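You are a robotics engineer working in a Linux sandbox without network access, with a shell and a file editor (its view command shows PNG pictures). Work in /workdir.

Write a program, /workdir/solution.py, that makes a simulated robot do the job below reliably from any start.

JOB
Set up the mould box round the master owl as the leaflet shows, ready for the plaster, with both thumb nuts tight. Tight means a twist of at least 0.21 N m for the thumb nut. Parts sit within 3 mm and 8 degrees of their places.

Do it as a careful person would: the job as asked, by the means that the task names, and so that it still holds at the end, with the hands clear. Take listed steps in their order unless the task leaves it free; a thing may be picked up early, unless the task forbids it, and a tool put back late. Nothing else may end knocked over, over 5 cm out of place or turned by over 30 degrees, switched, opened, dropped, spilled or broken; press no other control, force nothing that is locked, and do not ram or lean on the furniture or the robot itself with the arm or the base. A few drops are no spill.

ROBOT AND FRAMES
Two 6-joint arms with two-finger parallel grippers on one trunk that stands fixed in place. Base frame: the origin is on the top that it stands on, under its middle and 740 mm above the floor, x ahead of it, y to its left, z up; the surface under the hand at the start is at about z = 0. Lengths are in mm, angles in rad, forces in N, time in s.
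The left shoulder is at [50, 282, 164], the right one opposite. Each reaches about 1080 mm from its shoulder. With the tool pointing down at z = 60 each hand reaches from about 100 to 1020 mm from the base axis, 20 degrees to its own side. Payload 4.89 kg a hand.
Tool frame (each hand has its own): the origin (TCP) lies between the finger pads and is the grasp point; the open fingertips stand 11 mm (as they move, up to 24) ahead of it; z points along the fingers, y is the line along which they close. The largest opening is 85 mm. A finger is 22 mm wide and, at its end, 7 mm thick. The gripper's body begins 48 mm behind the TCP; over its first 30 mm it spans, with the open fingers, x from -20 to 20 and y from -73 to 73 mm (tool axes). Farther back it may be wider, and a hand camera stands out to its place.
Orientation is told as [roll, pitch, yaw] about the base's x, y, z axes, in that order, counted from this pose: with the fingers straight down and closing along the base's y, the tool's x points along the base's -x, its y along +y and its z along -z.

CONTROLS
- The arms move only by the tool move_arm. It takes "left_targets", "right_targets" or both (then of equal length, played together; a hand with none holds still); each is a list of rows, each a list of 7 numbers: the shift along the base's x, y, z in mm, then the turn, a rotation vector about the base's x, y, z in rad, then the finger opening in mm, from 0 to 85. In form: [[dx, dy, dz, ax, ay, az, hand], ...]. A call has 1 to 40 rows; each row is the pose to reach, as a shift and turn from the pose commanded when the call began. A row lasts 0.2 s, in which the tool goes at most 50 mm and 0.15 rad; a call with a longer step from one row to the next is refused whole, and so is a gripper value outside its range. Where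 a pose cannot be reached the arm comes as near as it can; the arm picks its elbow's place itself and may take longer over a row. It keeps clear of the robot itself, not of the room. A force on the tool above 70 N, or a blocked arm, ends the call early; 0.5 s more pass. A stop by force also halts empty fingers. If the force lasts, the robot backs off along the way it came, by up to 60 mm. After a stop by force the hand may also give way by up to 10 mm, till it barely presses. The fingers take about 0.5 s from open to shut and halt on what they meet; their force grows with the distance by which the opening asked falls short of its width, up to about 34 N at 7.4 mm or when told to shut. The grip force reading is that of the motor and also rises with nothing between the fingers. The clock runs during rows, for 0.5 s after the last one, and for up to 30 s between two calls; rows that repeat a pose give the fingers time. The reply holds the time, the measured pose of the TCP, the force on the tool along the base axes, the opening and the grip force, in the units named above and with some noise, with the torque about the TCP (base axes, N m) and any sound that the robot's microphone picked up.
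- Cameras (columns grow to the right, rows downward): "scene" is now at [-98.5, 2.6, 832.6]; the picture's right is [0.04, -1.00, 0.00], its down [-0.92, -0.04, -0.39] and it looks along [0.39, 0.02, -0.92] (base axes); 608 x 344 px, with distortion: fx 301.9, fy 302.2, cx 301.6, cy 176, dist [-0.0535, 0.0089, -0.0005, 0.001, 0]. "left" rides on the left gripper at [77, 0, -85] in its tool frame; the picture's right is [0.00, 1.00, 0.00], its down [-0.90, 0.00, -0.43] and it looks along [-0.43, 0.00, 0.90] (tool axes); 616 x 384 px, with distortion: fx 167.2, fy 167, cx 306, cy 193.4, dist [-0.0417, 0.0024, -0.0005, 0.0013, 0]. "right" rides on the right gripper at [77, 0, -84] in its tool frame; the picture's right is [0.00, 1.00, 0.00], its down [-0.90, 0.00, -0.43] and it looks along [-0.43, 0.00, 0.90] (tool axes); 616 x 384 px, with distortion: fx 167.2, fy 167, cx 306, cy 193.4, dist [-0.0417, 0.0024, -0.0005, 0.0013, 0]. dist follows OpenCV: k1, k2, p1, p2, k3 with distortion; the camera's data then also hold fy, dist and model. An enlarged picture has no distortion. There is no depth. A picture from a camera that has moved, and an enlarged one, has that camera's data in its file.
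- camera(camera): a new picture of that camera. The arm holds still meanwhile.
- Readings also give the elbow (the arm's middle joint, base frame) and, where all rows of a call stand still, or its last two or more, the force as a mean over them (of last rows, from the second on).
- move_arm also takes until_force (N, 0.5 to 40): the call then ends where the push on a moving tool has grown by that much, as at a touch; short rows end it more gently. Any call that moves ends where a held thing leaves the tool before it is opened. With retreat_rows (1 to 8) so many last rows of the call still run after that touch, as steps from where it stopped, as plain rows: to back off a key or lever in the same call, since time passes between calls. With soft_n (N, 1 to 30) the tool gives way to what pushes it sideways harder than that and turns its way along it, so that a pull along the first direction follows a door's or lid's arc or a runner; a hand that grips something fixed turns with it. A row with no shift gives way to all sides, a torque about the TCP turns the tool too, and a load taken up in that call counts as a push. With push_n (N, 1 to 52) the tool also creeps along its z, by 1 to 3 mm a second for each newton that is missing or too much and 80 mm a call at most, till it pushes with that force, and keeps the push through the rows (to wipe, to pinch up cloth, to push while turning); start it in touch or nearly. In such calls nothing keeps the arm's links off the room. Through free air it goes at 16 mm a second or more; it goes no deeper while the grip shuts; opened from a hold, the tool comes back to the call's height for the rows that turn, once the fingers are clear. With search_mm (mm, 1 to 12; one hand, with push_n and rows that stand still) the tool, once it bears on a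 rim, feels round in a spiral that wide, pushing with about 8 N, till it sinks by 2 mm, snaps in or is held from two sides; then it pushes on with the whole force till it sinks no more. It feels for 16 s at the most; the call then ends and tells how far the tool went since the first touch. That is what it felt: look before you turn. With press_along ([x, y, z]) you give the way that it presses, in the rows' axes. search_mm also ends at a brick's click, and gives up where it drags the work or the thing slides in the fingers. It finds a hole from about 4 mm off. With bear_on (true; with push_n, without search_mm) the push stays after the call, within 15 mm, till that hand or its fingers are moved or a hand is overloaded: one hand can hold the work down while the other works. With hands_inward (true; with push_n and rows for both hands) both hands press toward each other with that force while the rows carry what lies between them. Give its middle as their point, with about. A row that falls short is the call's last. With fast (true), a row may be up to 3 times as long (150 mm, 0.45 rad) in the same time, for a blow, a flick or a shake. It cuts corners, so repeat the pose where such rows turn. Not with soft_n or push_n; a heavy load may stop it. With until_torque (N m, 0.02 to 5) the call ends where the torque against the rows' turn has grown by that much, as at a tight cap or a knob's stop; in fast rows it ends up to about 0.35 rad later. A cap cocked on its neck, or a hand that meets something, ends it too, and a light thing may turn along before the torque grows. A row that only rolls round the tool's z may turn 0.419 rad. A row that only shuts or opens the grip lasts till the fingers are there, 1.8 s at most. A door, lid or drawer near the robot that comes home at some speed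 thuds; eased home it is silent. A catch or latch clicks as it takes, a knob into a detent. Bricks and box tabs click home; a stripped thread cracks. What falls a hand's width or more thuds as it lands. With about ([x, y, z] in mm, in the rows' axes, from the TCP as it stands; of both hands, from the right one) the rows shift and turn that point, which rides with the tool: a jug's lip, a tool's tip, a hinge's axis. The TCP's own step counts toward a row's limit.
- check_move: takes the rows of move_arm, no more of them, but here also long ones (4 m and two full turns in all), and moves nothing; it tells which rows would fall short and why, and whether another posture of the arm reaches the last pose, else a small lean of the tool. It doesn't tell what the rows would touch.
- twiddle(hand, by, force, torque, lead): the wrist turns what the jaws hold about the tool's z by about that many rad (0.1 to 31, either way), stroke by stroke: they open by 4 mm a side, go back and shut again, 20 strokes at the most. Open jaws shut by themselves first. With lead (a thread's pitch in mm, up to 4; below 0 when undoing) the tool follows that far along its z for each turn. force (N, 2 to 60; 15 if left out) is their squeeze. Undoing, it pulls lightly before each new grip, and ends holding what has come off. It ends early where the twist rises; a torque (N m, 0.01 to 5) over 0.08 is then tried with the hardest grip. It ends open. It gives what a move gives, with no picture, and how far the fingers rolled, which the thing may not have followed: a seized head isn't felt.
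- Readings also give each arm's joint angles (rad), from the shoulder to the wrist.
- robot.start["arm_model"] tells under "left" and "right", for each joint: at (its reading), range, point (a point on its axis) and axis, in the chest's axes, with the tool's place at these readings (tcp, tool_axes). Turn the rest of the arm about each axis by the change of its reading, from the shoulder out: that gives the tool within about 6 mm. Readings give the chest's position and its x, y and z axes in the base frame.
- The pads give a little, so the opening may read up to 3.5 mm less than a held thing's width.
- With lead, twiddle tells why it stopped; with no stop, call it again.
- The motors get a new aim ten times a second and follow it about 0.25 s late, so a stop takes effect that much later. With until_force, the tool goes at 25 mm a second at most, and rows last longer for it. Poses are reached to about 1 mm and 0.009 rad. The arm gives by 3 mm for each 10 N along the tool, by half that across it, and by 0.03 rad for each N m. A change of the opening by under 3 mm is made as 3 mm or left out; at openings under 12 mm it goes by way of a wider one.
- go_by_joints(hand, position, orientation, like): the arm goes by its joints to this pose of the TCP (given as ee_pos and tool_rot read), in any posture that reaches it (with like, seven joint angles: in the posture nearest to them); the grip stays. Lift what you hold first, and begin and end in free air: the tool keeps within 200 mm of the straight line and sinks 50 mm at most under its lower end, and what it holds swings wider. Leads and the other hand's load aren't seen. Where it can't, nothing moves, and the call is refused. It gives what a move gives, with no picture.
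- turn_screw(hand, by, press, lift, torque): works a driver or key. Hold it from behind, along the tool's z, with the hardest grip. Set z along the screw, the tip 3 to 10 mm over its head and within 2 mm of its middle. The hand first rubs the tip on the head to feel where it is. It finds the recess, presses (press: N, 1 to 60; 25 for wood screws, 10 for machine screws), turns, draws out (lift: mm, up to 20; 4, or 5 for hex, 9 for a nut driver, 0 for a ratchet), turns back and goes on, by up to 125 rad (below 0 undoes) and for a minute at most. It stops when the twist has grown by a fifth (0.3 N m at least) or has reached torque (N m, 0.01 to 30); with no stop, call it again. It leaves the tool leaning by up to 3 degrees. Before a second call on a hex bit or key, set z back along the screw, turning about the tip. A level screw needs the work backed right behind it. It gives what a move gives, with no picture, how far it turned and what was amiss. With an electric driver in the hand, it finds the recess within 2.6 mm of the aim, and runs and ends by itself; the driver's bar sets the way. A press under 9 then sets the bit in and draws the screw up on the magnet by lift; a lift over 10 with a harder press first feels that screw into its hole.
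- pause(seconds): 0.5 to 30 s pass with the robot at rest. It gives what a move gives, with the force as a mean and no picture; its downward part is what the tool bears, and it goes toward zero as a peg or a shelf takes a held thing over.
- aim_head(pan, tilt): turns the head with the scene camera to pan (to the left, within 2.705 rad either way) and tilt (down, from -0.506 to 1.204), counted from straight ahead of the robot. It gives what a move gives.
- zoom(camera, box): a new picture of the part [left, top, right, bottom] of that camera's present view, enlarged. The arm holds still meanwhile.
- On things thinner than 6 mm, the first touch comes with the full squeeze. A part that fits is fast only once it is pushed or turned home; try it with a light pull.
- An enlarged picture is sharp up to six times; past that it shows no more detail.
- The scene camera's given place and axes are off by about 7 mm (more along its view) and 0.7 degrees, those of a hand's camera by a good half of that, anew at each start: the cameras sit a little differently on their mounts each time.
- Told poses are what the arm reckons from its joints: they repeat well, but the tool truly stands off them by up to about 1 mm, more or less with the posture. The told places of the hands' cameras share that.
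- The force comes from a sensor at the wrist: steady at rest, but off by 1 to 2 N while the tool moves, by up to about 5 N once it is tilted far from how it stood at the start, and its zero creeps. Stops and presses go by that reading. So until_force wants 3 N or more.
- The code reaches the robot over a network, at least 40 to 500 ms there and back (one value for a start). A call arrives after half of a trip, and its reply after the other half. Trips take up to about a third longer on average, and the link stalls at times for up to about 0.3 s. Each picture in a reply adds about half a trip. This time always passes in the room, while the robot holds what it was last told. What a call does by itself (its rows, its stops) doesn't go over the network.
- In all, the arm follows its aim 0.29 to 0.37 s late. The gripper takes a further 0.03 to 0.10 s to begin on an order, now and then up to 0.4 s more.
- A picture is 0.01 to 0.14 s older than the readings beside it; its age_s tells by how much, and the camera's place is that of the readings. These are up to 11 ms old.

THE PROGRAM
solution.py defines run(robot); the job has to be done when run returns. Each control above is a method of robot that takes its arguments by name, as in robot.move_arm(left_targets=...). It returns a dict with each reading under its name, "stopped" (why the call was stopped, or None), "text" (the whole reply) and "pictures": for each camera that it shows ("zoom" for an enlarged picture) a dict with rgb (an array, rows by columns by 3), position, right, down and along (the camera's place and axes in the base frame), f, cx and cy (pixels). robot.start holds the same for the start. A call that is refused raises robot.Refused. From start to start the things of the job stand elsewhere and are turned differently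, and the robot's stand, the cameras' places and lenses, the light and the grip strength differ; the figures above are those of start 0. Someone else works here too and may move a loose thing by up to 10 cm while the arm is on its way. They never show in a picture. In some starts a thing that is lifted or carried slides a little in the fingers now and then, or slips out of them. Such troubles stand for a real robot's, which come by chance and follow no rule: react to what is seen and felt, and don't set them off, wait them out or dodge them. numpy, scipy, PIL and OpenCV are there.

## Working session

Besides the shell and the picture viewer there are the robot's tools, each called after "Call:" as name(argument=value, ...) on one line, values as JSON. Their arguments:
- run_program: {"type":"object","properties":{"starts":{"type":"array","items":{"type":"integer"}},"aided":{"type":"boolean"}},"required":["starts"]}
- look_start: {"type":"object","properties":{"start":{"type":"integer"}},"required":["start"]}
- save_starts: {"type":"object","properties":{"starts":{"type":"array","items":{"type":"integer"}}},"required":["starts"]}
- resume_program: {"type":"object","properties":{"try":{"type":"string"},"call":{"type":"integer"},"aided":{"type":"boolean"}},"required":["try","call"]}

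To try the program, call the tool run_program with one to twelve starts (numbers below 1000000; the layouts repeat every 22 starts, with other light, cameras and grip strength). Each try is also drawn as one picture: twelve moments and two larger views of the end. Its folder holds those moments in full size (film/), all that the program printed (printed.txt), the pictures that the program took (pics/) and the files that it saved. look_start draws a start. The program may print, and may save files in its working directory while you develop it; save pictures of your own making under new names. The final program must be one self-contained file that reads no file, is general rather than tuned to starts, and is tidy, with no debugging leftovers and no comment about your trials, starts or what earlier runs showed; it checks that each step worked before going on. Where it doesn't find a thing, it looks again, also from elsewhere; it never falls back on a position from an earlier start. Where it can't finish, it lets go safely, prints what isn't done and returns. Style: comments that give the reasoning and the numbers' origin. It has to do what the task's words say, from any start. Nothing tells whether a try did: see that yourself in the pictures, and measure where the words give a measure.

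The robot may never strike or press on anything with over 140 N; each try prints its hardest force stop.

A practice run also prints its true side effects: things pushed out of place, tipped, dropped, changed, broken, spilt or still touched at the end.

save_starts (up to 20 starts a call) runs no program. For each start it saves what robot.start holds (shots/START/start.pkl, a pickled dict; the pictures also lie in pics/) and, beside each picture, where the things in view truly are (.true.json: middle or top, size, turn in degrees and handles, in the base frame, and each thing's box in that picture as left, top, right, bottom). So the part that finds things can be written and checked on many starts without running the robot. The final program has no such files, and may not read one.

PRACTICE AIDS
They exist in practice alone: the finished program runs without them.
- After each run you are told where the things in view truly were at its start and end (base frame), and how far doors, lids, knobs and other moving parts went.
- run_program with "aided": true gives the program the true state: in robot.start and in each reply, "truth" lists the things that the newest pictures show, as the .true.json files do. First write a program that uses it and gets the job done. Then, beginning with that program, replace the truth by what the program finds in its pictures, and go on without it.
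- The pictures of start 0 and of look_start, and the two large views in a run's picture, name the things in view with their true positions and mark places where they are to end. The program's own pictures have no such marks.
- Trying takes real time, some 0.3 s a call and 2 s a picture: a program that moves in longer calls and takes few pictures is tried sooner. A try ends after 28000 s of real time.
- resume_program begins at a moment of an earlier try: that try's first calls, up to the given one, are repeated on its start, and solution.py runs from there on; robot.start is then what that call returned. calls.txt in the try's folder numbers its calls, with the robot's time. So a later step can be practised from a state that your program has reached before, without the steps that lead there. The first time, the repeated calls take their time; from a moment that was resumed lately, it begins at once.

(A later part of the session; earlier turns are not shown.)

```bash
cd /workdir/dev; cat h_look.py
```

```text
# ----------------------------------------------------------------------------
# Looking: the table, the cameras' errors, the search for things, and close looks.
# ----------------------------------------------------------------------------

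def around(thing, margin):
    """Points that frame a thing with a margin."""
    return (apply(thing.T, thing.kind.shape.points[::5])[:, None] + CUBE * (margin, margin, 1)).reshape(-1, 3)


def levelled(T):
    return flat(T[0, 3], T[1, 3], yaw_of(T))


class Looker(Rig):
    CELL = 10.0     # the table is mapped in cells this wide, to know where no camera has looked yet

    def __init__(self, robot):
        super().__init__(robot)
        self.parts = parts_in_order()
        self.leaflet, self.base, self.rack, self.block = (Thing(kind) for kind in (LEAFLET, BASE, RACK, BLOCK))
        self.things = [self.leaflet, self.base, self.rack, self.block] + self.parts
        self.set_table((-110, -660), (780, 700))       # as far as the arms could reach on it
        self.walls = []

    def set_table(self, low, high):
        """The table stands in a corner, with walls along its far and its left edge."""
        self.table = np.array([low[:2], high[:2]], float)
        self.walls = [box((high[0], 2000), (-2000, 2000), (-800, 2000)),
                      box((-2000, 2000), (high[1], 2000), (-800, 2000))]

    def table_corners(self):
        return brick(*self.table.T, (0, 0))

    def occluders(self, but=None):
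        return [(thing.kind.shape, thing.T) for thing in self.things if thing.T is not None and thing is not but]

    def bare_table(self, view, but=None):
        """The pixels that show the table, or something on it that is not known yet."""
        ground = view.on_level(np.indices(view.size[::-1])[::-1].transpose(1, 2, 0), 0)[..., :2]
        free = ((ground > self.table[0]) & (ground < self.table[1] + 15)).all(2) & ~view.blocked
        for shape, T in self.occluders(but):
            if view.inside(view.project(apply(T, shape.points[::20])), -30).any():
                body = view.outline([apply(T, piece) for piece in shape.pieces])
                free &= ~grown(body, min(2 * view.pixels_per_mm(T[:3, 3]), 12))
        return free

    def first_look(self):
        """Finds the table's edges and the base, and from the base the scene camera's height and tilt."""
        self.call("aim_head", pan=0.0, tilt=1.17)       # nearly as far down as the head goes
        self.scene_lens = self.call("camera", camera="scene")["pictures"]["scene"]
        reach = self.table_corners()
        for attempt in range(4):
            view = self.scene_view(reach)
            colours = Colours(view, ~view.blocked)
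            # The table is the largest plain patch of its colour; the floor is like it, but patterned.
            plain = (np.hypot(colours.red, colours.yellow) < 0.06) & ~view.blocked
            _, labels, stats, _ = cv2.connectedComponentsWithStats((~grown(~plain, 4)).astype(np.uint8))
            pixels = np.argwhere(grown(labels == 1 + stats[1:, 4].argmax(), 4))[::5, ::-1]
            self.set_table(*np.percentile(view.on_level(pixels, 0), (0.03, 99.97), axis=0))
            for _, _, T in spot([BASE], 1, view, colours, self.bare_table(view), (), level=(10, 0.015, 0.015)):
                self.base.T = levelled(T)
                self.scene_error = self.base.T @ inv(T)
                view.T = self.scene_error @ view.T
                self.set_table(*np.percentile(view.on_level(pixels, 0), (0.03, 99.97), axis=0))
                self.forget_cover()
                return self.survey(view)
            for arm in self.arms.values():
                parks = self.parking(arm)
                self.park(arm, parks[2 * attempt % len(parks)])
        raise Trouble("the base is nowhere to be seen")

    def forget_cover(self):
        x, y = (np.arange(low + 15, high - 15, self.CELL) for low, high in self.table.T)
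        self.cells = np.stack(np.meshgrid(x, y, [0.0], indexing="ij"), -1)[:, :, 0]
        self.unseen = np.ones(self.cells.shape[:2], bool)

    def missing(self):
        return [thing for thing in self.things if thing.T is None]

    def survey(self, view):
        """Looks for all missing things in a view, the large ones first."""
        free = self.bare_table(view)
        colours = Colours(view, free)
        for kinds in ([LEAFLET], [BASE], [RACK], CLAYS, [PLUG], [BLOCK], [CLAW], [STUD], [OWL], [NUT]):
            wanted = [thing for thing in self.missing() if thing.kind in kinds]
            sought = [FULL_RACK] if kinds == [RACK] else kinds
            for _, kind, T in spot(sought, len(wanted), view, colours, free, self.occluders()) if wanted else ():
                if kind is FULL_RACK:
                    self.rack.T = T
                    for board_kind, slot in RACK_SLOTS:
                        next(thing for thing in self.missing() if thing.kind is board_kind).T = T @ slot
                elif thing := next((thing for thing in self.missing() if thing.kind is kind), None):
                    thing.T = T
        clear = ~grown(~free, min(10 * view.pixels_per_mm(view.on_level(view.size / 2, 0)), 25))
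        self.unseen &= ~view.at(clear, self.cells.reshape(-1, 3)).reshape(self.unseen.shape)

    def search(self, wanted, near=None):
        """Looks until the wanted things are found: round the point `near`, then with the scene
        camera, then with the hands at each patch of the table that no camera has shown yet."""
        def done():
            return all(thing.T is not None for thing in wanted)

        if near is not None:
            self.forget_cover()
            self.look_at(near)
        if not done():
            for arm in self.arms.values():
                self.park(arm)
            self.survey(self.scene_view(self.table_corners()))
        for _ in range(14):
            if done():
                return
            balls = np.c_[self.cells.reshape(-1, 3) + 8 * UP, np.zeros(self.unseen.size)][:, None]
            feet = [link for hand in SIDE for link in capsules(hand, np.zeros(6))[:1]]
            gaps = np.minimum.reduce([boxes.gap(balls) for boxes in self.obstacles()] + [link_gap(balls, feet)])
            patches = cv2.GaussianBlur((self.unseen & (gaps > 14).reshape(self.unseen.shape)).astype(float), (0, 0), 2)
            if patches.max() < 0.25:
                break
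            # Things lie where the robot can work: the nearer to the base, the likelier.
            away = np.linalg.norm(self.cells - (self.base.T[:3, 3] if near is None else near), axis=2)
            target = self.cells.reshape(-1, 3)[((patches > 0.2) * patches * np.exp(-away / 250)).argmax()]
            self.look_at(target)
            self.unseen &= np.linalg.norm(self.cells - target, axis=2) > 35
        if not done():
            raise Trouble("not found: " + ", ".join(thing.kind.name for thing in wanted if thing.T is None))

    def posture(self, arm, q, balls, merit, squeeze=0.0):
        """Of rows of postures q (n, k, 6), the one of most merit for which the other arm can
        make room. Returns (merit, its index, the other arm's posture) or None."""
        other, best = self.other(arm), None
        parks = self.parking(other)
        # A park costs more the less handy it is, and the present one costs nothing.
        costs = [0 if np.abs(park - other.q).max() < 0.03 else 0.5 + 0.2 * i for i, park in enumerate(parks)]
        for i in np.argsort(-merit)[:12]:
            if merit[i] == -np.inf or (best and merit[i] < best[0]):
                break
            for j in np.argsort(costs):
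                if self.apart(arm, q[i], balls, parks[j]).min() > -squeeze:
                    best = max(best or (-np.inf,), (merit[i] - costs[j], i, parks[j]), key=lambda b: b[0])
                    break
        return best

    def lookout(self, arm, tools, target):
        """Of these tool poses, the handiest from which the camera has a free sight of the target."""
        q = joints_for(arm.hand, tools)
        q = q[~np.isnan(q).any(1)]
        if not len(q):
            return None
        obstacles, balls = self.obstacles(), arm.balls()
        safe = (self.clearance(arm.hand, q, balls, obstacles) > (3, TRAVEL_MARGIN, TRAVEL_HEIGHT)).all(1)
        merit = np.minimum(self.sight_gap(arm, q, target, obstacles), 30) / 10 - self.effort(arm, q)
        best = self.posture(arm, q[:, None], balls, np.where(safe, merit, -np.inf))
        return best and (best[0], arm, q[best[1]], best[2])

    def sight_gap(self, arm, q, target, obstacles):
        """How far the line from the hand's camera to a point passes by everything else."""
        eyes = (tool_poses(arm.hand, q) @ arm.camera)[:, None, :3, 3]
        line = target + 25 * UP + (eyes - target - 25 * UP) * np.linspace(0.05, 0.9, 12)[:, None]
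        line = np.concatenate([line, np.zeros((*line.shape[:2], 1))], 2)
        other = self.other(arm)
        links_ = capsules(arm.hand, q)[:4] + capsules(other.hand, other.q)[:3]
        return np.minimum.reduce([boxes.gap(line) for boxes in obstacles] + [link_gap(line, links_)])

    @staticmethod
    def effort(arm, q):
        return np.linalg.norm((q - arm.q) * LEVERS, axis=1) / 500

    def look_at(self, target):
        """Surveys the table round a point with whichever hand sees it best."""
        choices = []
        for arm in self.arms.values():
            # The camera looks 25 degrees past the fingers, and they hide what is beyond 40.
            tools = [flat(*target[:2], yaw) @ pose((77 - back, 0, height)) @ TOOL_DOWN
                     for yaw in np.arange(12) * PI / 6 for back, height in ((0, 180), (120, 180), (60, 280), (180, 280))]
            choices.append(self.lookout(arm, tools, target))
        for _, arm, q, park in sorted(filter(None, choices), key=lambda choice: -choice[0])[:1]:
            self.go(arm, q, park)
            self.survey(self.hand_view(arm, ring(*target, 190)))

    def calibrate(self, arm):
        """Measures how the hand's camera really sits. The hand turns on the spot over the base,
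        which shows the tool's axis in the camera's frame; a step aside shows the turn about it."""
        x, y = np.clip(self.base.T[0, 3], 240, 380), self.base.T[1, 3]
        middle, sights = flat(x, y, 0, 230), []
        roll = joints_for(arm.hand, middle @ TOOL_DOWN)[0, 5]
        turns = [np.sign(arm.q[5] + 1e-9) * turn for turn in (2.36, 0.79, -0.79, -2.36)]
        for aside, turn in [(0, turn) for turn in turns] + [(-110 * SIDE[arm.hand], turns[-1] / 3)]:
            tool = shifted(middle, (0, aside, 0)) @ TOOL_DOWN @ flat(0, 0, turn - roll)
            if choice := self.lookout(arm, [tool], self.base.T[:3, 3]):
                self.go(*choice[1:])
                view = self.hand_view(arm, around(self.base, 30))
                free = self.bare_table(view, self.base)
                for _, _, T in spot([BASE], 1, view, Colours(view, free), free, (), level=(8, 0.02, 0.02)):
                    T, _ = fit(BASE.shape, T, view, (9, 9, 9, 0.05, 0.05, 0.05), 1.5, self.occluders(self.base))
                    sights.append((view.T @ inv(arm.mount), view.T, T))
        if len(sights) < 3:
            raise Trouble(f"the {arm.hand} hand did not see the base")
        # The painted owl tells the base's ends apart; most views decide.
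        ends = [flat(0, 0, PI * (angle(T, self.base.T) > PI / 2)) for _, _, T in sights]
        flip = flat(0, 0, PI * (np.mean([end[0, 0] for end in ends]) < 0))
        start = levelled(sights[0][2] @ ends[0] @ flip)
        probes = brick((-100, 100), (-60, 60), (PLATE_TOP, BOX_TOP))
        seen = [(told, apply(inv(used) @ T @ end @ flip, probes)) for (told, used, T), end in zip(sights, ends)]

        def unknowns(p):
            return pose(p[:3], p[3:6]), start @ pose((*p[6:8], 0), p[8:])

        def misses(p):
            mount, base = unknowns(p)
            # The mount's errors are told as 4 mm and 0.007 rad; the views agree to about 0.3 mm.
            return np.r_[np.ravel([apply(told @ mount, points) - apply(base, probes) for told, points in seen]),
                         p[:3] / 8, p[3:6] / 0.01, p[8:10] / 0.002]

        result = least_squares(misses, np.zeros(11), x_scale="jac")
        if np.abs(result.fun[:-8]).max() > 2.5:
            raise Trouble("the views of the base do not agree")
        arm.mount, base = unknowns(result.x)
        return levelled(base), flip

    def align_scene(self, base, flip):
        """Moves the scene camera, and all that it found, to agree with a hand's view of the base."""
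        change = base @ inv(self.base.T @ flip)
        self.scene_error = change @ self.scene_error
        for thing in self.placed():
            thing.T = change @ thing.T
        self.base.T = base
        # Each wall is taken at its place beside the work.
        edges = apply(change, [(self.table[0, 0], 0, 0), (200, self.table[0, 1], 0),
                               (self.table[1, 0], 0, 0), (200, self.table[1, 1], 0)])
        self.set_table(np.diag(edges[:2]), np.diag(edges[2:]))

    def sight(self, arm, thing):
        """Measures a thing's pose from close by; where it is not there, its pose becomes unknown."""
        view = self.hand_view(arm, around(thing, 22))
        kind, others = thing.kind, self.occluders(thing)
        if abs(thing.T[2, 3]) < 1 and tilt_of(thing.T) < 0.01:
            free = self.bare_table(view, thing)
            found = [T for _, _, T in spot([kind], 2, view, Colours(view, free), free, others)]
            T = min(found, key=lambda T: distance(T, thing.T), default=None)
        else:
            guesses = [thing.T @ flat(x, y) for y in (0, 4, -4, 8, -8) for x in (0, 5, -5)]
            T, edges = best_fit(kind.shape, guesses, view, (3, 3, 0.3, 0.01, 0.003, 0.03), 2.5, others, thing.T)
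            T = T if edges > 0.5 else None
        if T is None:
            thing.lose()
        else:
            thing.T = kind.like(T, thing.T)

    def sight_base(self, arm):
        """Measures the base anew, as this hand sees it from here."""
        view = self.hand_view(arm, around(self.base, 6))
        start = levelled(self.base.T)
        guesses = [start @ flat(x, y) for x in (0, 5, -5) for y in (0, 5, -5)]
        T, edges = best_fit(BASE.shape, guesses, view, (3, 3, 0.7, 0.002, 0.002, 0.02), 2.5, self.occluders(self.base))
        if edges < 0.55:
            raise Trouble("the base is not where it was")
        for part in self.parts:
            if part.done:
                part.T = T @ inv(self.base.T) @ part.T
        self.base.T = T
        return view

    def sight_held(self, arm):
        """Measures how the part sits in the hand. The pads fix it sideways, but it may slide or swivel."""
        part = arm.held
        view = self.hand_view(arm, around(part, 8))
        slips = [pose()] + [pose((x, 0, z), (0, swivel, 0))
                            for z in (0, 4, 8) for x in (0, 4, -4) for swivel in (0, 0.15, -0.15)][1:]
        T, edges = best_fit(part.kind.shape, [arm.tool @ slip @ arm.grip for slip in slips], view,
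                            (1.5, 0.5, 0.6, 0.005, 0.025, 0.012), 2.5, (), arm.tool)
        if edges < 0.4:
            raise Trouble(f"the {part.kind.name} cannot be made out in the hand")
        arm.grip, part.T = inv(arm.tool) @ T, T
```

```bash
cd /workdir/dev; cat i_job.py; cat z_debug.py
```

```text
# ----------------------------------------------------------------------------
# Planning: which hand takes a part, how, and where it can set it down.
# ----------------------------------------------------------------------------

HOVER = 70.0            # from this far back along the tool a part lies in the middle of the picture
LEANS = (0.0, 0.26, 0.52, 0.78)
SQUEEZES = (0.0, 7.0)   # where nothing else will do, the wide margins are cut by this much
RELEASE = 7.0           # the fingers open by this much to let go


class Grasp:
    """A way to hold a part. `tool` is the tool's pose in the part's frame."""

    def __init__(self, x, y, tip, width, turn, flip, lean):
        self.width, self.lean = width, abs(lean)
        # A leaning finger, 22 mm wide, is raised until its lower corner is where its tip would be.
        self.tool = (flat(x, y, turn + flip, tip + 11 * abs(np.sin(lean))) @ TOOL_DOWN
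                     @ pose(turn=(0, lean, 0)) @ pose((0, 0, -tip_reach(width))))


# index: which of the offered poses; q: the joints at the start of its approach; park: the other arm's.
Stance = namedtuple("Stance", "merit index q park")
Pick = namedtuple("Pick", "merit arm grasp tool opening stance to_seat")


class Planner(Looker):
    def __init__(self, robot):
        super().__init__(robot)
        self.mishaps = []       # (arm, tool pose) at which a grasp went wrong

    def seat_of(self, part):
        return self.base.T @ part.seat

    def stance(self, arm, tools, backs, opening, part, squeeze):
        """The best of these tool poses to work at, each come to from `backs` away, or None."""
        shares = (0, 0.12, 0.3, 0.6, 1)
        q = joints_for(arm.hand, [shifted(T, back * share) for T, back in zip(tools, backs) for share in shares])
        q = q.reshape(len(tools), len(shares), 6)
        index = np.nonzero(np.ptp(q[..., 5], axis=1) < 1)[0]        # also drops those out of reach
        if not len(index):
            return None
        q, balls, obstacles = q[index], hand_balls(opening), self.obstacles(part)
        spare = self.clearance(arm.hand, q.reshape(-1, 6), balls, obstacles).reshape(len(q), -1, 3).min(1)
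        mishaps = [sum(who is arm and distance(T, tools[i]) < 15 and angle(T, tools[i]) < 0.2
                       for who, T in self.mishaps) for i in index]
        # Room for the fingers counts most; then room for the arm, a free sight and a short way.
        merit = (np.minimum(spare[:, 1], 8) + np.minimum(spare[:, 0], 20) / 5 - self.effort(arm, q[:, -1])
                 + np.minimum(self.sight_gap(arm, q[:, -1], tools[0][:3, 3] - 15 * UP, obstacles), 10) / 4
                 - 8 * np.maximum(np.abs(q[:, 0, 5]) - 2.5, 0) - 6 * np.array(mishaps))
        fits = (spare > (-squeeze, 0.8, 0.5)).all(1)
        best = self.posture(arm, q, balls, np.where(fits, merit, -np.inf), squeeze)
        return best and Stance(best[0], index[best[1]], q[best[1], -1], best[2])

    def set_down_stance(self, arm, part, targets, tool, width, height, squeeze):
        """The stance for lowering a part by `height` to one of the targets, with the tool at `tool` in its frame."""
        return self.stance(arm, [T @ tool for T in targets], [height * UP] * len(targets),
                           width + RELEASE, part, squeeze)

    def release_poses(self, part):
        return [shifted(self.seat_of(part), part.kind.drop * UP) @ alike for alike in part.kind.alike]

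    def seating_stance(self, arm, part, tool, width, squeeze):
        return self.set_down_stance(arm, part, self.release_poses(part), tool, width, part.kind.entry + 25, squeeze)

    def best_pick(self, part, T, to_seat, squeeze):
        """The best way to pick up a part that lies at T, with a grasp that can seat it or with any."""
        kind, picks = part.kind, []
        for lean in LEANS:
            if (to_seat and lean > kind.lean) or any(pick.merit > 20 for pick in picks):
                break
            grasps = [Grasp(x, y, tip if to_seat else min(tip, 3), width, turn, flip, way * lean)
                      for x, y, tip, width, turn in kind.grips
                      for flip in ((0, PI) if kind.period != ROUND else (0,)) for way in ((1, -1) if lean else (1,))]
            for arm, grasp in itertools.product(self.arms.values(), grasps):
                end = self.seating_stance(arm, part, grasp.tool, grasp.width, squeeze) if to_seat else Stance(14, 0, 0, 0)
                tools = [T @ alike @ grasp.tool for alike in kind.alike]
                for play in (16, 9) if end else ():
                    opening = grasp.width + play
                    if start := self.stance(arm, tools, [-HOVER * tool[:3, 2] for tool in tools], opening, part, squeeze):
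                        merit = start.merit + end.merit - 8 * lean + (play - 16) / 2
                        picks.append(Pick(merit, arm, grasp, tools[start.index], opening, start, to_seat))
        return max(picks, key=lambda pick: pick.merit, default=None)

    def plan(self, part, aside):
        """A pick for the seat or, if there is none or `aside` is asked, one to move the part to a better place."""
        for squeeze, to_seat in itertools.product(SQUEEZES, (True, False)[aside:]):
            if pick := self.best_pick(part, part.T, to_seat, squeeze):
                return pick
        raise Trouble(f"no hand can get at the {part.kind.name}")

    def free_place(self, arm):
        """The nearest free place on the table where the held part can be set down and then
        be picked up for its seat, with the stance for it."""
        part = arm.held
        cells = self.cells[::3, ::3].reshape(-1, 3)
        # The hands work freely from about 260 mm off the arms' feet and 160 mm off the mast.
        cells = cells[(np.linalg.norm(np.abs(cells[:, :2]) - np.abs(ARM_FOOT[:2]), axis=1) > 260)
                      & (np.linalg.norm(cells, axis=1) > 160) & (np.abs(cells[:, 1]) < 450) & (cells[:, 0] > 50)]
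        centred = flat(*-part.kind.shape.middle[:2])
        poses = np.array([[flat(x, y, yaw) @ centred for yaw in np.arange(12) * PI / 6] for x, y, _ in cells])
        balls = carried(poses.reshape(-1, 4, 4), part.kind.balls)
        gaps = np.minimum(*(boxes.gap(balls) for boxes in self.obstacles())).reshape(len(cells), -1)
        costs = np.linalg.norm(cells - part.T[:3, 3], axis=1) - 12 * np.minimum(gaps.max(1), 45)
        for i in np.argsort(costs)[:40]:
            targets = poses[i][gaps[i] > max(min(gaps[i].max(), 45) - 10, 8)]
            stance = self.set_down_stance(arm, part, targets, inv(arm.grip), arm.gripped, 50, 0) if len(targets) else None
            if stance and any(self.best_pick(part, targets[stance.index], True, squeeze) for squeeze in SQUEEZES):
                return targets[stance.index], stance
        raise Trouble(f"there is no free place for the {part.kind.name}")


# ----------------------------------------------------------------------------
# The job: taking each part, seating it and checking it.
# ----------------------------------------------------------------------------

class Job(Planner):
    def back_off(self, arm, way=None):
        self.move(arm, shifted(arm.tool, -HOVER * arm.tool[:3, 2] if way is None else way), step=20)

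    def take(self, part, aside):
        """Picks a part up; returns the pick."""
        sure = False
        for _ in range(6):
            if part.T is None:
                self.search([part], near=part.last_place)
            pick = self.plan(part, aside)
            arm, expected = pick.arm, part.T
            self.go(arm, pick.stance.q, pick.stance.park, pick.opening)
            if sure:
                break
            self.sight(arm, part)
            sure = part.T is not None and distance(part.T, expected) < 10
        else:
            raise Trouble(f"the {part.kind.name} does not stay put")
        self.mishaps.append((arm, pick.tool))
        self.line(arm, pick.tool, until_force=5)
        if distance(arm.tool, pick.tool) > 2.5:
            raise Trouble(f"the hand did not get down to the {part.kind.name}")
        self.set_fingers(arm, 0)
        if not -PAD_GIVE < arm.width - pick.grasp.width < 2.5:
            width = arm.width
            self.set_fingers(arm, pick.opening)
            raise Trouble(f"the fingers closed to {width} mm on the {part.kind.name}")
        self.mishaps.pop()
        # The pads have centred the part and turned it square to them.
        slid = (inv(arm.tool) @ pick.tool)[:3, 3] * (1, 0, 1)
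        arm.held, arm.grip, arm.gripped = part, shifted(inv(pick.tool) @ part.T, slid), pick.grasp.width
        self.back_off(arm)
        return pick

    def let_go(self, arm):
        arm.held = None
        self.set_fingers(arm, arm.gripped + RELEASE)

    def put_aside(self, arm):
        target, stance = self.free_place(arm)
        self.go(arm, stance.q, stance.park)
        self.sight_held(arm)
        self.move(arm, shifted(target, 12 * UP) @ inv(arm.grip))
        self.line(arm, shifted(target, -3 * UP) @ inv(arm.grip), step=3, until_force=3)
        if arm.held.T[2, 3] - target[2, 3] > 4:
            raise Trouble(f"something lies where the {arm.held.kind.name} was to be put")
        arm.held.T = target
        self.let_go(arm)
        self.back_off(arm)

    def line_up(self, arm):
        """Brings the held part to just above its guides, going by sight; returns its seat."""
        part, kind = arm.held, arm.held.kind
        for height in (kind.entry + 7, kind.entry + 3):
            self.sight_base(arm)
            self.sight_held(arm)
            seat = kind.like(self.seat_of(part), part.T)
            self.move(arm, shifted(seat, height * UP) @ inv(arm.grip))
        # The joints stick a little, so the last tenths of a millimetre take a move or two more.
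        for _ in range(2):
            off = inv(seat) @ part.T
            if np.hypot(*off[:2, 3]) + kind.shape.radius * abs(yaw_of(off)) > 0.4:
                self.move(arm, shifted(seat, (kind.entry + 2) * UP) @ inv(arm.grip))
        return seat

    def insert(self, arm):
        """Lowers the held part into its seat; where it bears on a rim, the hand feels for the way in."""
        part, kind = arm.held, arm.held.kind
        home = shifted(self.line_up(arm), kind.drop * UP)
        self.line(arm, shifted(home, (0 if kind.drop else -2.5) * UP) @ inv(arm.grip), until_force=5)
        for _ in range(2):
            if kind is not NUT and part.T[2, 3] - home[2, 3] > 2.5:
                self.follow(arm, [arm.tool] * 2, push_n=10, search_mm=3, press_along=[0, 0, -1])
        if kind is not NUT and part.T[2, 3] - home[2, 3] > 2.5:
            raise Trouble(f"the {kind.name} does not go in")
        return home

    def seat(self, arm):
        part = arm.held
        for squeeze in SQUEEZES:
            if stance := self.seating_stance(arm, part, inv(arm.grip), arm.gripped, squeeze):
                break
        else:
            return self.put_aside(arm)
        self.go(arm, stance.q, stance.park)
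        self.insert(arm)
        if part.kind is NUT:
            self.tighten(arm)
        self.let_go(arm)
        part.T = shifted(part.T, -part.kind.drop * UP)
        self.back_off(arm, 50 * UP)
        self.check(arm, part)

    def tighten(self, arm):
        raise SystemExit

    def check(self, arm, part):
        self.sight_base(arm)
        view = self.hand_view(arm, around(part, 6))
        seat = part.kind.like(self.seat_of(part), part.T)
        T, edges = best_fit(part.kind.shape, [seat, part.T], view, (1.5, 1.5, 1.0, 0.03, 0.03, 0.03), 2.5,
                            self.occluders(part), seat)
        part.T = T
        part.done = edges > 0.4 and distance(T, seat) < 2.4 and angle(T, seat) < 0.11
        if not part.done:
            raise Trouble(f"the {part.kind.name} is not in its place")

    def withdraw(self):
        """After a trouble, lifts each hand that is down among the things."""
        for arm in self.arms.values():
            if arm.tool[2, 3] < BOX_TOP + 60:
                self.line(arm, shifted(arm.tool, 50 * (UP if arm.held else -arm.tool[:3, 2])), until_force=15)

    def assemble(self, part):
        failures = 0
        for _ in range(12):
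            try:
                arm = next((arm for arm in self.arms.values() if arm.held), None)
                to_seat = failures % 3 != 2
                if not arm:
                    _, arm, *_, to_seat = self.take(part, aside=False)
                (self.seat if to_seat else self.put_aside)(arm)
                if part.done:
                    return
            except Trouble as trouble:
                print(f"Trying again: {trouble}.")
                failures += 1
                if failures > 2: raise
                self.withdraw()
        raise Trouble(f"the {part.kind.name} could not be seated")

    def prepare(self):
        self.first_look()
        for i, arm in enumerate(self.arms.values()):
            base, flip = self.calibrate(arm)
            if i == 0:
                self.align_scene(base, flip)
            if self.missing():
                self.survey(self.scene_view(self.table_corners()))
        if self.missing():
            self.search(self.parts)

    def run(self):
        self.prepare()
        for part in self.parts:
            if not part.done:
                self.assemble(part)


def run(robot):
    Job(robot).run()

# ---- development only ----
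import pickle, time, traceback, os
from PIL import Image
np.set_printoptions(precision=2, suppress=True, linewidth=170)
DBG = dict(n=0, calls=0, t=0.0, job=None, pics=0, edges=0, cpu=0)
def rel(A, B):
    D = inv(A) @ B
    return '(%.2f %.2f %.2f | %.0f %.0f %.0f)' % (*D[:3, 3], *(1000 * turn_of(D)))
def log(*a):
    with open('log.txt', 'a') as f: print('[%d %.0fs]' % (DBG['calls'], DBG['t']), *a, file=f)
def say(*a): log(*a); print('[%d]' % DBG['calls'], *a, flush=True)
class Spy:
    def __init__(self, robot): self.robot, self.start, self.Refused = robot, robot.start, robot.Refused
    def __getattr__(self, control): return lambda **k: call(self.robot, control, **k)
_rig_init = Rig.__init__
def rig_init(self, robot): _rig_init(self, Spy(robot)); DBG['job'] = self
Rig.__init__ = rig_init
def call(robot, control, **k):
    try: r = getattr(robot, control)(**k)
    finally: DBG['calls'] += 1
    DBG['t'] = r.get('time', DBG['t']); DBG['reply'] = r
    opts = {a: b for a, b in k.items() if 'targets' not in a}
    if control not in ('zoom', 'camera', 'aim_head'):
        hand = k.get('hand') or ('left' if 'left_targets' in k else 'right')
        extra = [l for l in r['text'].split('\n') if not l.startswith(('left_', 'right_', 'time', 'chest', 'head')) and 'joints allow' not in l and l.strip()]
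        if opts or r['stopped'] or extra:
            log('    ', control, opts, 'z %.2f' % r[hand + '_ee_pos'][2], 'F', r[hand + '_force'], 'M', r[hand + '_ft_torque'], 'w', r[hand + '_grip_width'], '|', ' / '.join(extra).replace('; the commanded pose', '#').split('#')[0].replace('the force on the tool changed by as much as was asked', 'TOUCH')[:400])
    return r
def wrap(cls, name, after=None, before=None):
    f = getattr(cls, name, None)
    if f is None: return
    def g(self, *a, **k):
        s = before(self, *a, **k) if before else None
        t = time.process_time(); r = None
        try:
            r = f(self, *a, **k); return r
        finally:
            DBG['cpu'] = time.process_time() - t
            if after:
                try: after(self, s, r, *a, **k)
                except Exception as e: log('debug hook', name, repr(e))
    setattr(cls, name, g)
def snap(self, name, things, view=None):
    view = view or DBG['view']; im = view.rgb.copy(); DBG['pics'] += 1
    im[view.blocked] = im[view.blocked] * 0.8 + (0, 0, 40)
    for t in things:
        if t.T is not None:
            for u in view.project(apply(t.T, visible_edges(t.kind.shape, t.T, view, self.occluders(t))[0])):
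                cv2.circle(im, tuple(int(x * 8) for x in u), 5, (255, 0, 255), -1, cv2.LINE_AA, 3)
    n = 'd%03d_%s' % (DBG['calls'], name.replace(' ', '_'))
    Image.fromarray(im).save(n + '.jpg', quality=85)
    if view.size[0] < 700:
        pickle.dump(dict(png=cv2.imencode('.jpg', view.rgb[..., ::-1], [cv2.IMWRITE_JPEG_QUALITY, 97])[1], T=view.T, f=view.f, centre=view.centre, blocked=np.packbits(view.blocked), things=[(t.kind.name, t.T) for t in self.things], before=DBG.get('before'),
                     focus=[self.things.index(t) for t in things], arms={h: (a.tool, a.q, a.width, a.grip) for h, a in self.arms.items()}), open(n + '.pkl', 'wb'))
def keep(self, s, r, *a, **k): DBG['view'] = r; DBG['before'] = [t.T for t in self.things]
wrap(Rig, 'hand_view', keep); wrap(Rig, 'scene_view', keep)
_best_fit = best_fit
def best_fit(*a, **k):
    r = _best_fit(*a, **k); DBG['edges'] = r[1]; return r
_spot = spot
def spot(*a, **k):
    r = _spot(*a, **k); DBG['edges'] = r[0][0] if r else 0; return r
_lsq = least_squares
def least_squares(*a, **k):
    r = _lsq(*a, **k); log('calib', r.x[:3], 1000 * r.x[3:6], 'tilt', 1000 * r.x[8:10], 'rms %.2f max %.2f n %d' % (r.fun[:-8].std(), np.abs(r.fun[:-8]).max(), len(r.fun) // 24)); return r
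def a_survey(self, s, r, view):
    new = [t for t in s if t.T is not None]
    log('survey %.1fs' % DBG['cpu'], 'found', [(t.kind.name, *t.T[:2, 3].round().astype(int).tolist()) for t in new] if len(new) < 6 else len(new), 'missing', [t.kind.name for t in self.missing()]); snap(self, 'survey', new)
wrap(Looker, 'survey', a_survey, lambda self, v: self.missing())
wrap(Looker, 'look_at', None, lambda self, t: log('look_at', t))
wrap(Looker, 'align_scene', lambda self, s, r, *a: log('table', self.table.ravel(), 'base', self.base.T[:2, 3], np.degrees(yaw_of(self.base.T)).round(1)))
def a_sight(self, s, r, arm, t):
    log('  sight', t.kind.name, 'LOST' if t.T is None else rel(s, t.T), 'q %.2f' % DBG['edges']); snap(self, 'sight_' + t.kind.name, [t])
wrap(Looker, 'sight', a_sight, lambda self, arm, t: t.T)
def a_base(self, s, r, arm, *a):
    log('  base', rel(s, self.base.T), 'z %.2f e %.2f' % (self.base.T[2, 3], DBG['edges'])); snap(self, 'base', [self.base] + [p for p in self.parts if p.done])
wrap(Looker, 'sight_base', a_base, lambda self, arm, *a: self.base.T)
def off_seat(self, part): return rel(part.kind.like(self.seat_of(part), part.T), part.T)
def a_held(self, s, r, arm, *a):
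    D = arm.grip @ inv(s[0]); log('  held', rel(pose(), D), 'e %.2f' % DBG['edges'], 'w', arm.width, 'off seat', off_seat(self, s[1])); snap(self, 'held_' + s[1].kind.name, [s[1]])
wrap(Looker, 'sight_held', a_held, lambda self, arm, *a: (arm.grip, arm.held))
wrap(Planner, 'plan', lambda self, s, r, part, *a: log('plan %.1fs' % DBG['cpu'], self.parts.index(part), part.kind.name, part.T[:3, 3].round(), r and (r.arm.hand, 'lean', r.grasp.lean, 'open', r.opening, 'park', r.stance.park[[0, 2]].tolist(), 'seat' if r.to_seat else 'ASIDE')))
wrap(Planner, 'free_place', lambda self, s, r, arm: log('free place %.1fs' % DBG['cpu'], r and r[0][:3, 3]))
wrap(Job, 'line_up', lambda self, s, r, arm: log('  lined up', off_seat(self, arm.held)))
wrap(Rig, 'route', lambda self, s, r, *a: (r is None or len(r) not in (2, 4) or DBG['cpu'] > 1.5) and log('route', r and len(r), '%.1fs' % DBG['cpu']))
wrap(Rig, 'set_fingers', lambda self, s, r, arm, o: o < arm.width - 3 and log('  grip', arm.width, DBG['reply'][arm.hand + '_gripper_force'], DBG['reply'][arm.hand + '_force']))
wrap(Job, 'let_go', None, lambda self, arm, *a: log('  let go at', off_seat(self, arm.held)))
def a_check(self, s, r, arm, part):
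    log('CHECK', self.parts.index(part), part.kind.name, part.done, part.T is not None and off_seat(self, part), 'e %.2f' % DBG['edges']); snap(self, 'check_' + part.kind.name, [part])
wrap(Job, 'check', a_check)
_T = Trouble.__init__
def _init(self, *a): _T(self, *a); log('TROUBLE', *a)
Trouble.__init__ = _init
KINDS = [*CLAYS, OWL, PLUG, STUD, LONG_BOARD, SHORT_BOARD, CLAW, NUT, BASE, BLOCK, RACK, LEAFLET]
def save_state(self, part, *a, **k):
    if any(arm.held for arm in self.arms.values()): return
    plain = lambda o, skip: {k: v for k, v in vars(o).items() if k not in skip}
    pickle.dump(dict(calls=DBG['calls'], job=plain(self, ('robot', 'arms', 'things', 'parts', 'leaflet', 'base', 'rack', 'block', 'mishaps')), arms={h: plain(a, ()) for h, a in self.arms.items()},
                     things=[plain(t, ('kind', 'hosts', 'seat')) for t in self.things]), open('state_%03d.pkl' % DBG['calls'], 'wb'))
wrap(Job, 'take', None, save_state)
RESUME = None
def resume():
    S = pickle.load(open(RESUME, 'rb')); DBG['calls'] = S['calls']
    def prepare(self):
        vars(self).update(S['job'])
        for h, a in self.arms.items(): vars(a).update(S['arms'][h]); a.read(self.robot.start)
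        for t, v in zip(self.things, S['things']): vars(t).update(v)
    Job.prepare = prepare
    return S
_run = run
def run(robot):
    if RESUME:
        S = resume(); robot.start['pictures'] = dict(scene=S['job']['scene_lens'], **{h: a['lens'] for h, a in S['arms'].items()})
    try: _run(robot)
    except BaseException: log(traceback.format_exc()); say(traceback.format_exc().strip().split('\n')[-1])
    say('END %.0f s' % DBG['t'], ''.join('x' if p.done else '.' for p in DBG['job'].parts))
```

```bash
cd /workdir/dev; cat /tmp/x.py; cat lg.sh res.sh sh.py tl.py off.py cov.py map.py; ls /workdir /workdir/runs/014 | head -60; ls /workdir/shots
```

```text
def tighten(self, arm):
    part = arm.held
    log('nut at', off_seat(self, part), 'j7', arm.q[5])
    for i in range(5):
        r = self.call('twiddle', hand=arm.hand, by=6.3 if i < 2 else 31, lead=1.25, force=15, torque=0.3) if arm.__setattr__('held', None) is None else None
        log(r['text'][-700:].replace('\n', ' / '))
        part.T = arm.tool @ arm.grip
        v = self.hand_view(arm, around(part, 20)); snap(self, 'nut', [part])
    raise SystemExit
Job.tighten = tighten
#!/bin/bash
# lg.sh RUN [from call] [to call]: the log, shortened
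cat /workdir/runs/$1*/log.txt | awk -v a=${2:-0} -v b=${3:-99999} '{ if (match($1,/^\[[0-9]+$/)) n=substr($1,2)+0; if (n>=a && n<=b) print }' | sed "s/move_arm //; s/stopped in //; s/'until_force'/uf/; s/, 'press_along': \[0, 0, -1\]//; s/the \(left\|right\) tool went since the first touch/went/; s/ (\(left\|right\) hand)//; s/   */ /g" | cut -c1-${W:-200}
#!/bin/bash
# res.sh RUN CALL [extra files]: build a debug program that resumes from a saved state
f=$(ls /workdir/runs/$1*/state_$(printf %03d $2).pkl); echo "RESUME = '$f'" > /tmp/res.py; shift; shift; /workdir/dev/build.sh z_debug.py /tmp/res.py "$@"; echo $f
from tl import *
import numpy as np,cv2,os
run=sorted(glob.glob(f'/workdir/runs/{sys.argv[1]}*'))[0];cols=int(sys.argv[2]);sc=float(sys.argv[3])
fs=[f for p in sys.argv[4:] for f in sorted(glob.glob(f'{run}/{p}')) if f[-3:] in('jpg','png')]
ims=[]
for f in fs:
    im=np.array(Image.open(f).convert('RGB'))
    if im.shape[1]>700 and len(fs)>1: im=cv2.resize(im,(616,int(616*im.shape[0]/im.shape[1])),interpolation=cv2.INTER_AREA)
    cv2.putText(im,os.path.basename(f)[:-4],(4,16),0,.6,(255,255,0),2);ims.append(im)
sheet(ims,cols,sc=sc);print(len(ims))
import pickle,sys,glob,time
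from PIL import Image
def load(*mods):
    g=sys._getframe(1).f_globals
    for m in mods: exec(compile(open(f'/workdir/dev/{m}.py').read(),m,'exec'),g)
def sheet(ims,cols,path='/tmp/a.png',sc=1):
    import numpy as np,cv2
    h=max(i.shape[0] for i in ims);w=max(i.shape[1] for i in ims);rows=(len(ims)+cols-1)//cols
    W=np.zeros((h*rows,w*cols,3),np.uint8)
    for k,i in enumerate(ims): W[k//cols*h:k//cols*h+i.shape[0],k%cols*w:k%cols*w+i.shape[1]]=i
    Image.fromarray(cv2.resize(W,None,fx=sc,fy=sc,interpolation=cv2.INTER_AREA)).save(path)
def dots(im,uv,c=(255,0,255)):
    import numpy as np,cv2
    for u in uv: cv2.circle(im,tuple(int(round(x*8)) for x in np.clip(u,-1e4,1e4)),6,c,-1,cv2.LINE_AA,3)
def dview(run,call):
    """the saved debug view of a call; needs a_geom..d_view loaded in the caller"""
    import numpy as np,cv2
    g=sys._getframe(1).f_globals
    f=sorted(glob.glob(f'/workdir/runs/{run}*/d{call:03d}_*.pkl'))[0]; d=pickle.load(open(f,'rb'))
    v=g['View'](cv2.imdecode(d['png'],1)[...,::-1].copy(),d['T'],d['f'],d['centre']+0.5)
    v.blocked=np.unpackbits(d['blocked'])[:v.blocked.size].reshape(v.blocked.shape)>0
    return v,d
from tl import *
import numpy as np
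def job_from(run,call,g):
    S=pickle.load(open(sorted(glob.glob(f'/workdir/runs/{run}*/state_{call:03d}.pkl'))[0],'rb'))
    class R: start=pickle.load(open('/workdir/shots/0/start.pkl','rb')); Refused=KeyError
    J=g['Job'](R()); vars(J).update(S['job'])
    for h,a in J.arms.items(): vars(a).update(S['arms'][h])
    for t,v in zip(J.things,S['things']): vars(t).update(v)
    return J
ALL=('a_geom','b_arm','c_shapes','d_view','e_find','f_parts','g_rig','h_look','i_job')
np.set_printoptions(precision=2,suppress=True,linewidth=170)
def layout(s,g):
    class R: start=pickle.load(open(f'/workdir/shots/{s}/start.pkl','rb')); Refused=KeyError
    J=g['Job'](R()); L=pickle.load(open(f'/workdir/dev/lay_{s}.pkl','rb')); J.set_table(*L['table'])
    for t,T in zip(J.things,L['T']): t.T=T
    return J
from off import *
load(*ALL)
for s in eval(sys.argv[1]):
    J=layout(s,globals()); t0=time.time(); out=[]
    for a in J.arms.values(): a.q=J.parking(a)[0]; a.tool=tool_poses(a.hand,a.q)[0]
    for i,p in enumerate(J.parts):
        if p.T is not None:
            r=J.plan(p,J.seat_of(p)); tag=''
            if r is None: r=J.plan(p,None); tag='RELOC'
            d=min(np.hypot(*(apply(p.T,p.kind.shape.middle)[:2]-(60,y))) for y in (420,-420))
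            if r is None or tag or r[1].lean or r[5][2]<1: out.append('%d %s d%.0f %s %s'%(i,p.kind.name,d,tag,r and (r[0].hand[0],r[1].lean,r[5][[0,2]].tolist())))
        p.T=J.seat_of(p)
    print(s,'%.0fs'%(time.time()-t0),'; '.join(out),flush=True)
from off import *
load(*ALL)
ims=[]
for s in range(12):
    J=layout(s,globals()); im=np.full((430,620,3),255,np.uint8); px=lambda P:np.c_[310-P[:,1]*.43,380-P[:,0]*.43]
    cv2.polylines(im,[cv2.convexHull(px(J.table_corners()).astype(np.int32))],1,(0,0,0))
    for y in (420,-420): cv2.circle(im,tuple(px(np.array([[60,y,0]]))[0].astype(int)),32,(90,90,90),-1)
    cv2.circle(im,(310,380),20,(90,90,90),-1)
    col=dict(owl=(150,150,255),plug=(220,200,0),stud=(0,170,0),claw=(255,0,0))
    col.update({'clay half':(200,100,50),'thumb nut':(0,0,0),'short board':(0,0,255),'base':(170,170,170),'rack':(220,190,140),'stud block':(220,190,140),'leaflet':(230,230,230),'long board':(120,120,120)})
    for t in J.things:
        if t.T is not None:
            for p in t.kind.shape.pieces: cv2.fillConvexPoly(im,cv2.convexHull(px(apply(t.T,p)).astype(np.int32)),col[t.kind.name])
    cv2.putText(im,str(s),(10,30),0,1,(0,0,0),2); ims.append(im)
sheet(ims,3)
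/workdir:
dev
pics
runs
shots
solution.py
start0
0
1
10
11
2
3
4
5
6
7
8
9ls: cannot access '/workdir/runs/014': No such file or directory
```

View /workdir/start0/pics/000_scene.png

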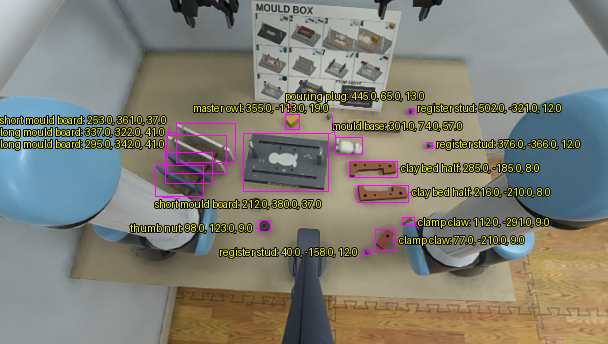

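```bash
cd /workdir/dev; ls /workdir/runs; W=700 ./lg.sh 014 | tail -32
```

```text
001_start0
003_start0
004_start0
005_start0
006_start0
007_start0
007_start1
007_start10
007_start11
007_start2
007_start3
007_start4
007_start5
007_start6
007_start7
007_start8
007_start9
008_start0
009_start0
010_start0
011_start0
012_start0
013_start0
014_start3
[357 617s] twiddle {'hand': 'left', 'by': 6.3, 'lead': 1.25, 'force': 15, 'torque': 0.3} z 132.40 F [0.0, 0.4, 0.3] M [-0.04, 0.0, 0.03] w 44.4 | fingers rolled: 6.301 / strokes: 3
[357 617s] 1, 0.28, 0.33] / left_ft_torque: [-0.04, 0.0, 0.03] / left_grip_width: 44.4 / left_gripper_force: 0.1 / left_joint angles: [0.801, 0.262, 0.0, 1.847, 2.115, 1.569, -2.306] / left_elbow: [132.2, 335.9, 574.9] / right_ee_pos: [514.7, -308.4, 372.1] / right_tool_rot: [-0.002, 0.003, -0.046] / right_force: [-1.0, 0.7, -0.4] / right_mean force: [-0.93, 0.74, -0.34] / right_ft_torque: [-0.07, -0.13, 0.02] / right_grip_width: 60.9 / right_gripper_force: 0.0 / right_joint angles: [-0.049, -0.098, 0.0, 1.599, 1.497, 1.573, -0.003] / right_elbow: [19.0, -410.8, 587.1] / chest position: [-0.1, -0.0, 163.8] / chest axes: [[1.0, 0.0, 0.0], [0.0, 1.0, 0.0], [0.0, 0.0, 1.0]] / head pan, tilt: [0
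[359 646s] twiddle {'hand': 'left', 'by': 6.3, 'lead': 1.25, 'force': 15, 'torque': 0.3} z 131.30 F [-0.1, 0.3, 0.5] M [-0.05, -0.04, 0.04] w 44.4 | fingers rolled: 6.301 / strokes: 3
[359 646s] 0.49, 0.39] / left_ft_torque: [-0.05, -0.04, 0.04] / left_grip_width: 44.4 / left_gripper_force: 0.0 / left_joint angles: [0.801, 0.262, 0.0, 1.848, 2.115, 1.566, -2.323] / left_elbow: [132.0, 335.9, 574.1] / right_ee_pos: [514.7, -308.4, 372.2] / right_tool_rot: [-0.002, 0.003, -0.046] / right_force: [-0.9, 0.7, -0.5] / right_mean force: [-0.83, 0.77, -0.38] / right_ft_torque: [-0.08, -0.12, 0.02] / right_grip_width: 60.9 / right_gripper_force: 0.1 / right_joint angles: [-0.049, -0.098, 0.0, 1.597, 1.497, 1.573, -0.003] / right_elbow: [19.0, -410.8, 587.1] / chest position: [-0.1, -0.0, 163.8] / chest axes: [[1.0, 0.0, 0.0], [0.0, 1.0, 0.0], [0.0, 0.0, 1.0]] / head pan, tilt: [0.
[361 709s] twiddle {'hand': 'left', 'by': 31, 'lead': 1.25, 'force': 15, 'torque': 0.3} z 127.40 F [-0.4, 0.4, 0.1] M [-0.05, -0.07, 0.02] w 44.4 | fingers rolled: 16.057 / strokes: 6
[361 709s] 0.43, 0.43] / left_ft_torque: [-0.05, -0.07, 0.02] / left_grip_width: 44.4 / left_gripper_force: 0.1 / left_joint angles: [0.805, 0.272, 0.0, 1.845, 2.115, 1.576, -2.658] / left_elbow: [134.1, 332.9, 572.9] / right_ee_pos: [514.7, -308.4, 372.2] / right_tool_rot: [-0.002, 0.003, -0.046] / right_force: [-0.9, 0.9, -0.6] / right_mean force: [-0.81, 0.77, -0.51] / right_ft_torque: [-0.11, -0.1, 0.02] / right_grip_width: 60.9 / right_gripper_force: 0.1 / right_joint angles: [-0.049, -0.098, 0.0, 1.599, 1.497, 1.573, -0.003] / right_elbow: [19.0, -410.8, 587.1] / chest position: [-0.1, -0.0, 163.8] / chest axes: [[1.0, 0.0, 0.0], [0.0, 1.0, 0.0], [0.0, 0.0, 1.0]] / head pan, tilt: [0.0
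[363 757s] twiddle {'hand': 'left', 'by': 31, 'lead': 1.25, 'force': 15, 'torque': 0.3} z 126.20 F [0.2, 0.2, 0.6] M [-0.03, 0.02, 0.02] w 44.4 | fingers rolled: 8.43 / strokes: 5 / stopped: the twist at the wrist rose to the torque asked for
[363 757s] width: 44.4 / left_gripper_force: 0.0 / left_joint angles: [0.806, 0.274, 0.0, 1.848, 2.121, 1.581, -1.398] / left_elbow: [134.0, 332.0, 572.9] / right_ee_pos: [514.7, -308.4, 372.2] / right_tool_rot: [-0.002, 0.003, -0.046] / right_force: [-0.8, 0.8, -0.5] / right_mean force: [-0.65, 0.79, -0.48] / right_ft_torque: [-0.11, -0.09, 0.01] / right_grip_width: 60.9 / right_gripper_force: 0.1 / right_joint angles: [-0.049, -0.098, 0.0, 1.597, 1.497, 1.573, -0.003] / right_elbow: [19.0, -410.8, 587.1] / chest position: [-0.1, -0.0, 163.8] / chest axes: [[1.0, 0.0, 0.0], [0.0, 1.0, 0.0], [0.0, 0.0, 1.0]] / head pan, tilt: [0.002, 1.171] / fingers rolled: 8.43 / strokes: 5 / stopped: the 
[365 769s] twiddle {'hand': 'left', 'by': 31, 'lead': 1.25, 'force': 15, 'torque': 0.3} z 126.20 F [-0.1, 0.9, 0.3] M [-0.13, 0.02, 0.03] w 44.4 | fingers rolled: 0.0 / strokes: 2 / stopped: the twist at the wrist rose to the torque asked for
[365 769s] rip_width: 44.4 / left_gripper_force: 0.0 / left_joint angles: [0.806, 0.274, 0.0, 1.847, 2.119, 1.58, -1.429] / left_elbow: [135.1, 332.1, 573.0] / right_ee_pos: [514.7, -308.4, 372.2] / right_tool_rot: [-0.002, 0.003, -0.046] / right_force: [-0.6, 0.8, -0.6] / right_mean force: [-0.6, 0.86, -0.5] / right_ft_torque: [-0.11, -0.07, 0.02] / right_grip_width: 60.9 / right_gripper_force: 0.0 / right_joint angles: [-0.049, -0.098, 0.0, 1.597, 1.497, 1.573, -0.003] / right_elbow: [19.0, -410.8, 587.1] / chest position: [-0.1, -0.0, 163.8] / chest axes: [[1.0, 0.0, 0.0], [0.0, 1.0, 0.0], [0.0, 0.0, 1.0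]] / head pan, tilt: [0.002, 1.171] / fingers rolled: 0.0 / strokes: 2 / stopped: the 
[366 769s] Traceback (most recent call last):
 File "solution.py", line 1771, in run
 try: _run(robot)
 ~~~~^^^^^^^
 File "solution.py", line 1656, in run
 Job(robot).run()
 ~~~~~~~~~~~~~~^^
 File "solution.py", line 1652, in run
 self.assemble(part)
 ~~~~~~~~~~~~~^^^^^^
 File "solution.py", line 1627, in assemble
 (self.seat if to_seat else self.put_aside)(arm)
 ~~~~~~~~~~~~~~~~~~~~~~~~~~~~~~~~~~~~~~~~~~^^^^^
 File "solution.py", line 1593, in seat
 self.tighten(arm)
 ~~~~~~~~~~~~^^^^^
 File "solution.py", line 1782, in tighten
 raise SystemExit
SystemExit

[366 769s] SystemExit
[366 769s] END 769 s xxxxxxxxxxxxxx..
```

```bash
cd /workdir/dev; W=260 ./lg.sh 014 335 356; cat /workdir/runs/014*/printed.txt | tail; ls /workdir/runs/014* | head -20; python sh.py 014 3 0.7 'd35*nut*' 'd36*nut*'
```

```text
[336 546s] lined up (0.45 -0.52 37.42 | -4 5 -3)
[337 548s] {uf: 5} z 135.40 F [-0.8, 0.0, -0.7] M [-0.01, 0.02, 0.05] w 54.0 | row 1: TOUCH
[338 564s] {'push_n': 10, 'search_mm': 3} z 106.90 F [-0.5, 1.6, 1.2] M [-0.09, -0.01, 0.04] w 54.0 | went: [-2.3, -1.0, -0.1] / row 2: it sank and bears again, or is held from two sides
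[338 564s] let go at (-1.07 2.17 -1.19 | -13 -7 4)
[341 567s] base (-0.30 -0.23 0.05 | -0 -1 4) z 0.31 e 0.92
[342 567s] CHECK 13 claw True (-0.87 0.94 -1.05 | -13 -9 -1) e 0.87
[342 567s] plan 0.4s 14 thumb nut [195. 165. 0.] ('left', 'lean', 0.0, 'open', 45.5, 'park', [-0.05, 1.6], 'seat')
[344 570s] sight thumb nut (-0.20 -0.04 0.00 | 0 -0 0) q 0.79
[344 570s] plan 0.3s 14 thumb nut [195. 164. 0.] ('left', 'lean', 0.0, 'open', 45.5, 'park', [-0.05, 1.6], 'seat')
[346 576s] {uf: 5} z 31.10 F [-0.3, 0.5, 0.3] M [-0.06, -0.05, 0.03] w 45.9 | 
[347 578s] grip 29.1 28.5 [0.0, 0.7, 0.2]
[350 582s] base (0.02 0.25 -0.25 | -0 1 0) z 0.06 e 0.90
[351 582s] held (0.14 -1.31 -0.04 | 2 -1 -0) e 0.70 w 29.1 off seat (-0.63 0.41 43.94 | -1 -0 -0)
[353 584s] base (0.12 -0.25 0.19 | -0 0 0) z 0.25 e 0.88
[354 584s] held (-0.33 0.26 -0.17 | -0 -3 -0) e 0.74 w 29.1 off seat (-0.41 0.27 25.34 | -3 2 0)
[355 587s] lined up (0.17 -0.09 22.04 | 1 -5 0)
[356 589s] {uf: 5} z 133.60 F [0.8, 0.2, 1.2] M [-0.05, 0.07, 0.06] w 29.1 | row 1: TOUCH
[356 589s] nut at (0.01 0.20 7.44 | 2 -4 0) j7 -2.288
Trying again: the fingers closed to 0.0 mm on the plug.
[366] SystemExit
[366] END 769 s xxxxxxxxxxxxxx..
calls.txt
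d011_survey.jpg
d033_survey.jpg
d046_sight_clay_half.jpg
d046_sight_clay_half.pkl
d052_base.jpg
d052_base.pkl
d053_held_clay_half.jpg
d053_held_clay_half.pkl
d055_base.jpg
d055_base.pkl
d056_held_clay_half.jpg
d056_held_clay_half.pkl
d062_base.jpg
d062_base.pkl
d063_check_clay_half.jpg
d063_check_clay_half.pkl
d065_sight_clay_half.jpg
d065_sight_clay_half.pkl
d071_base.jpg
7
```

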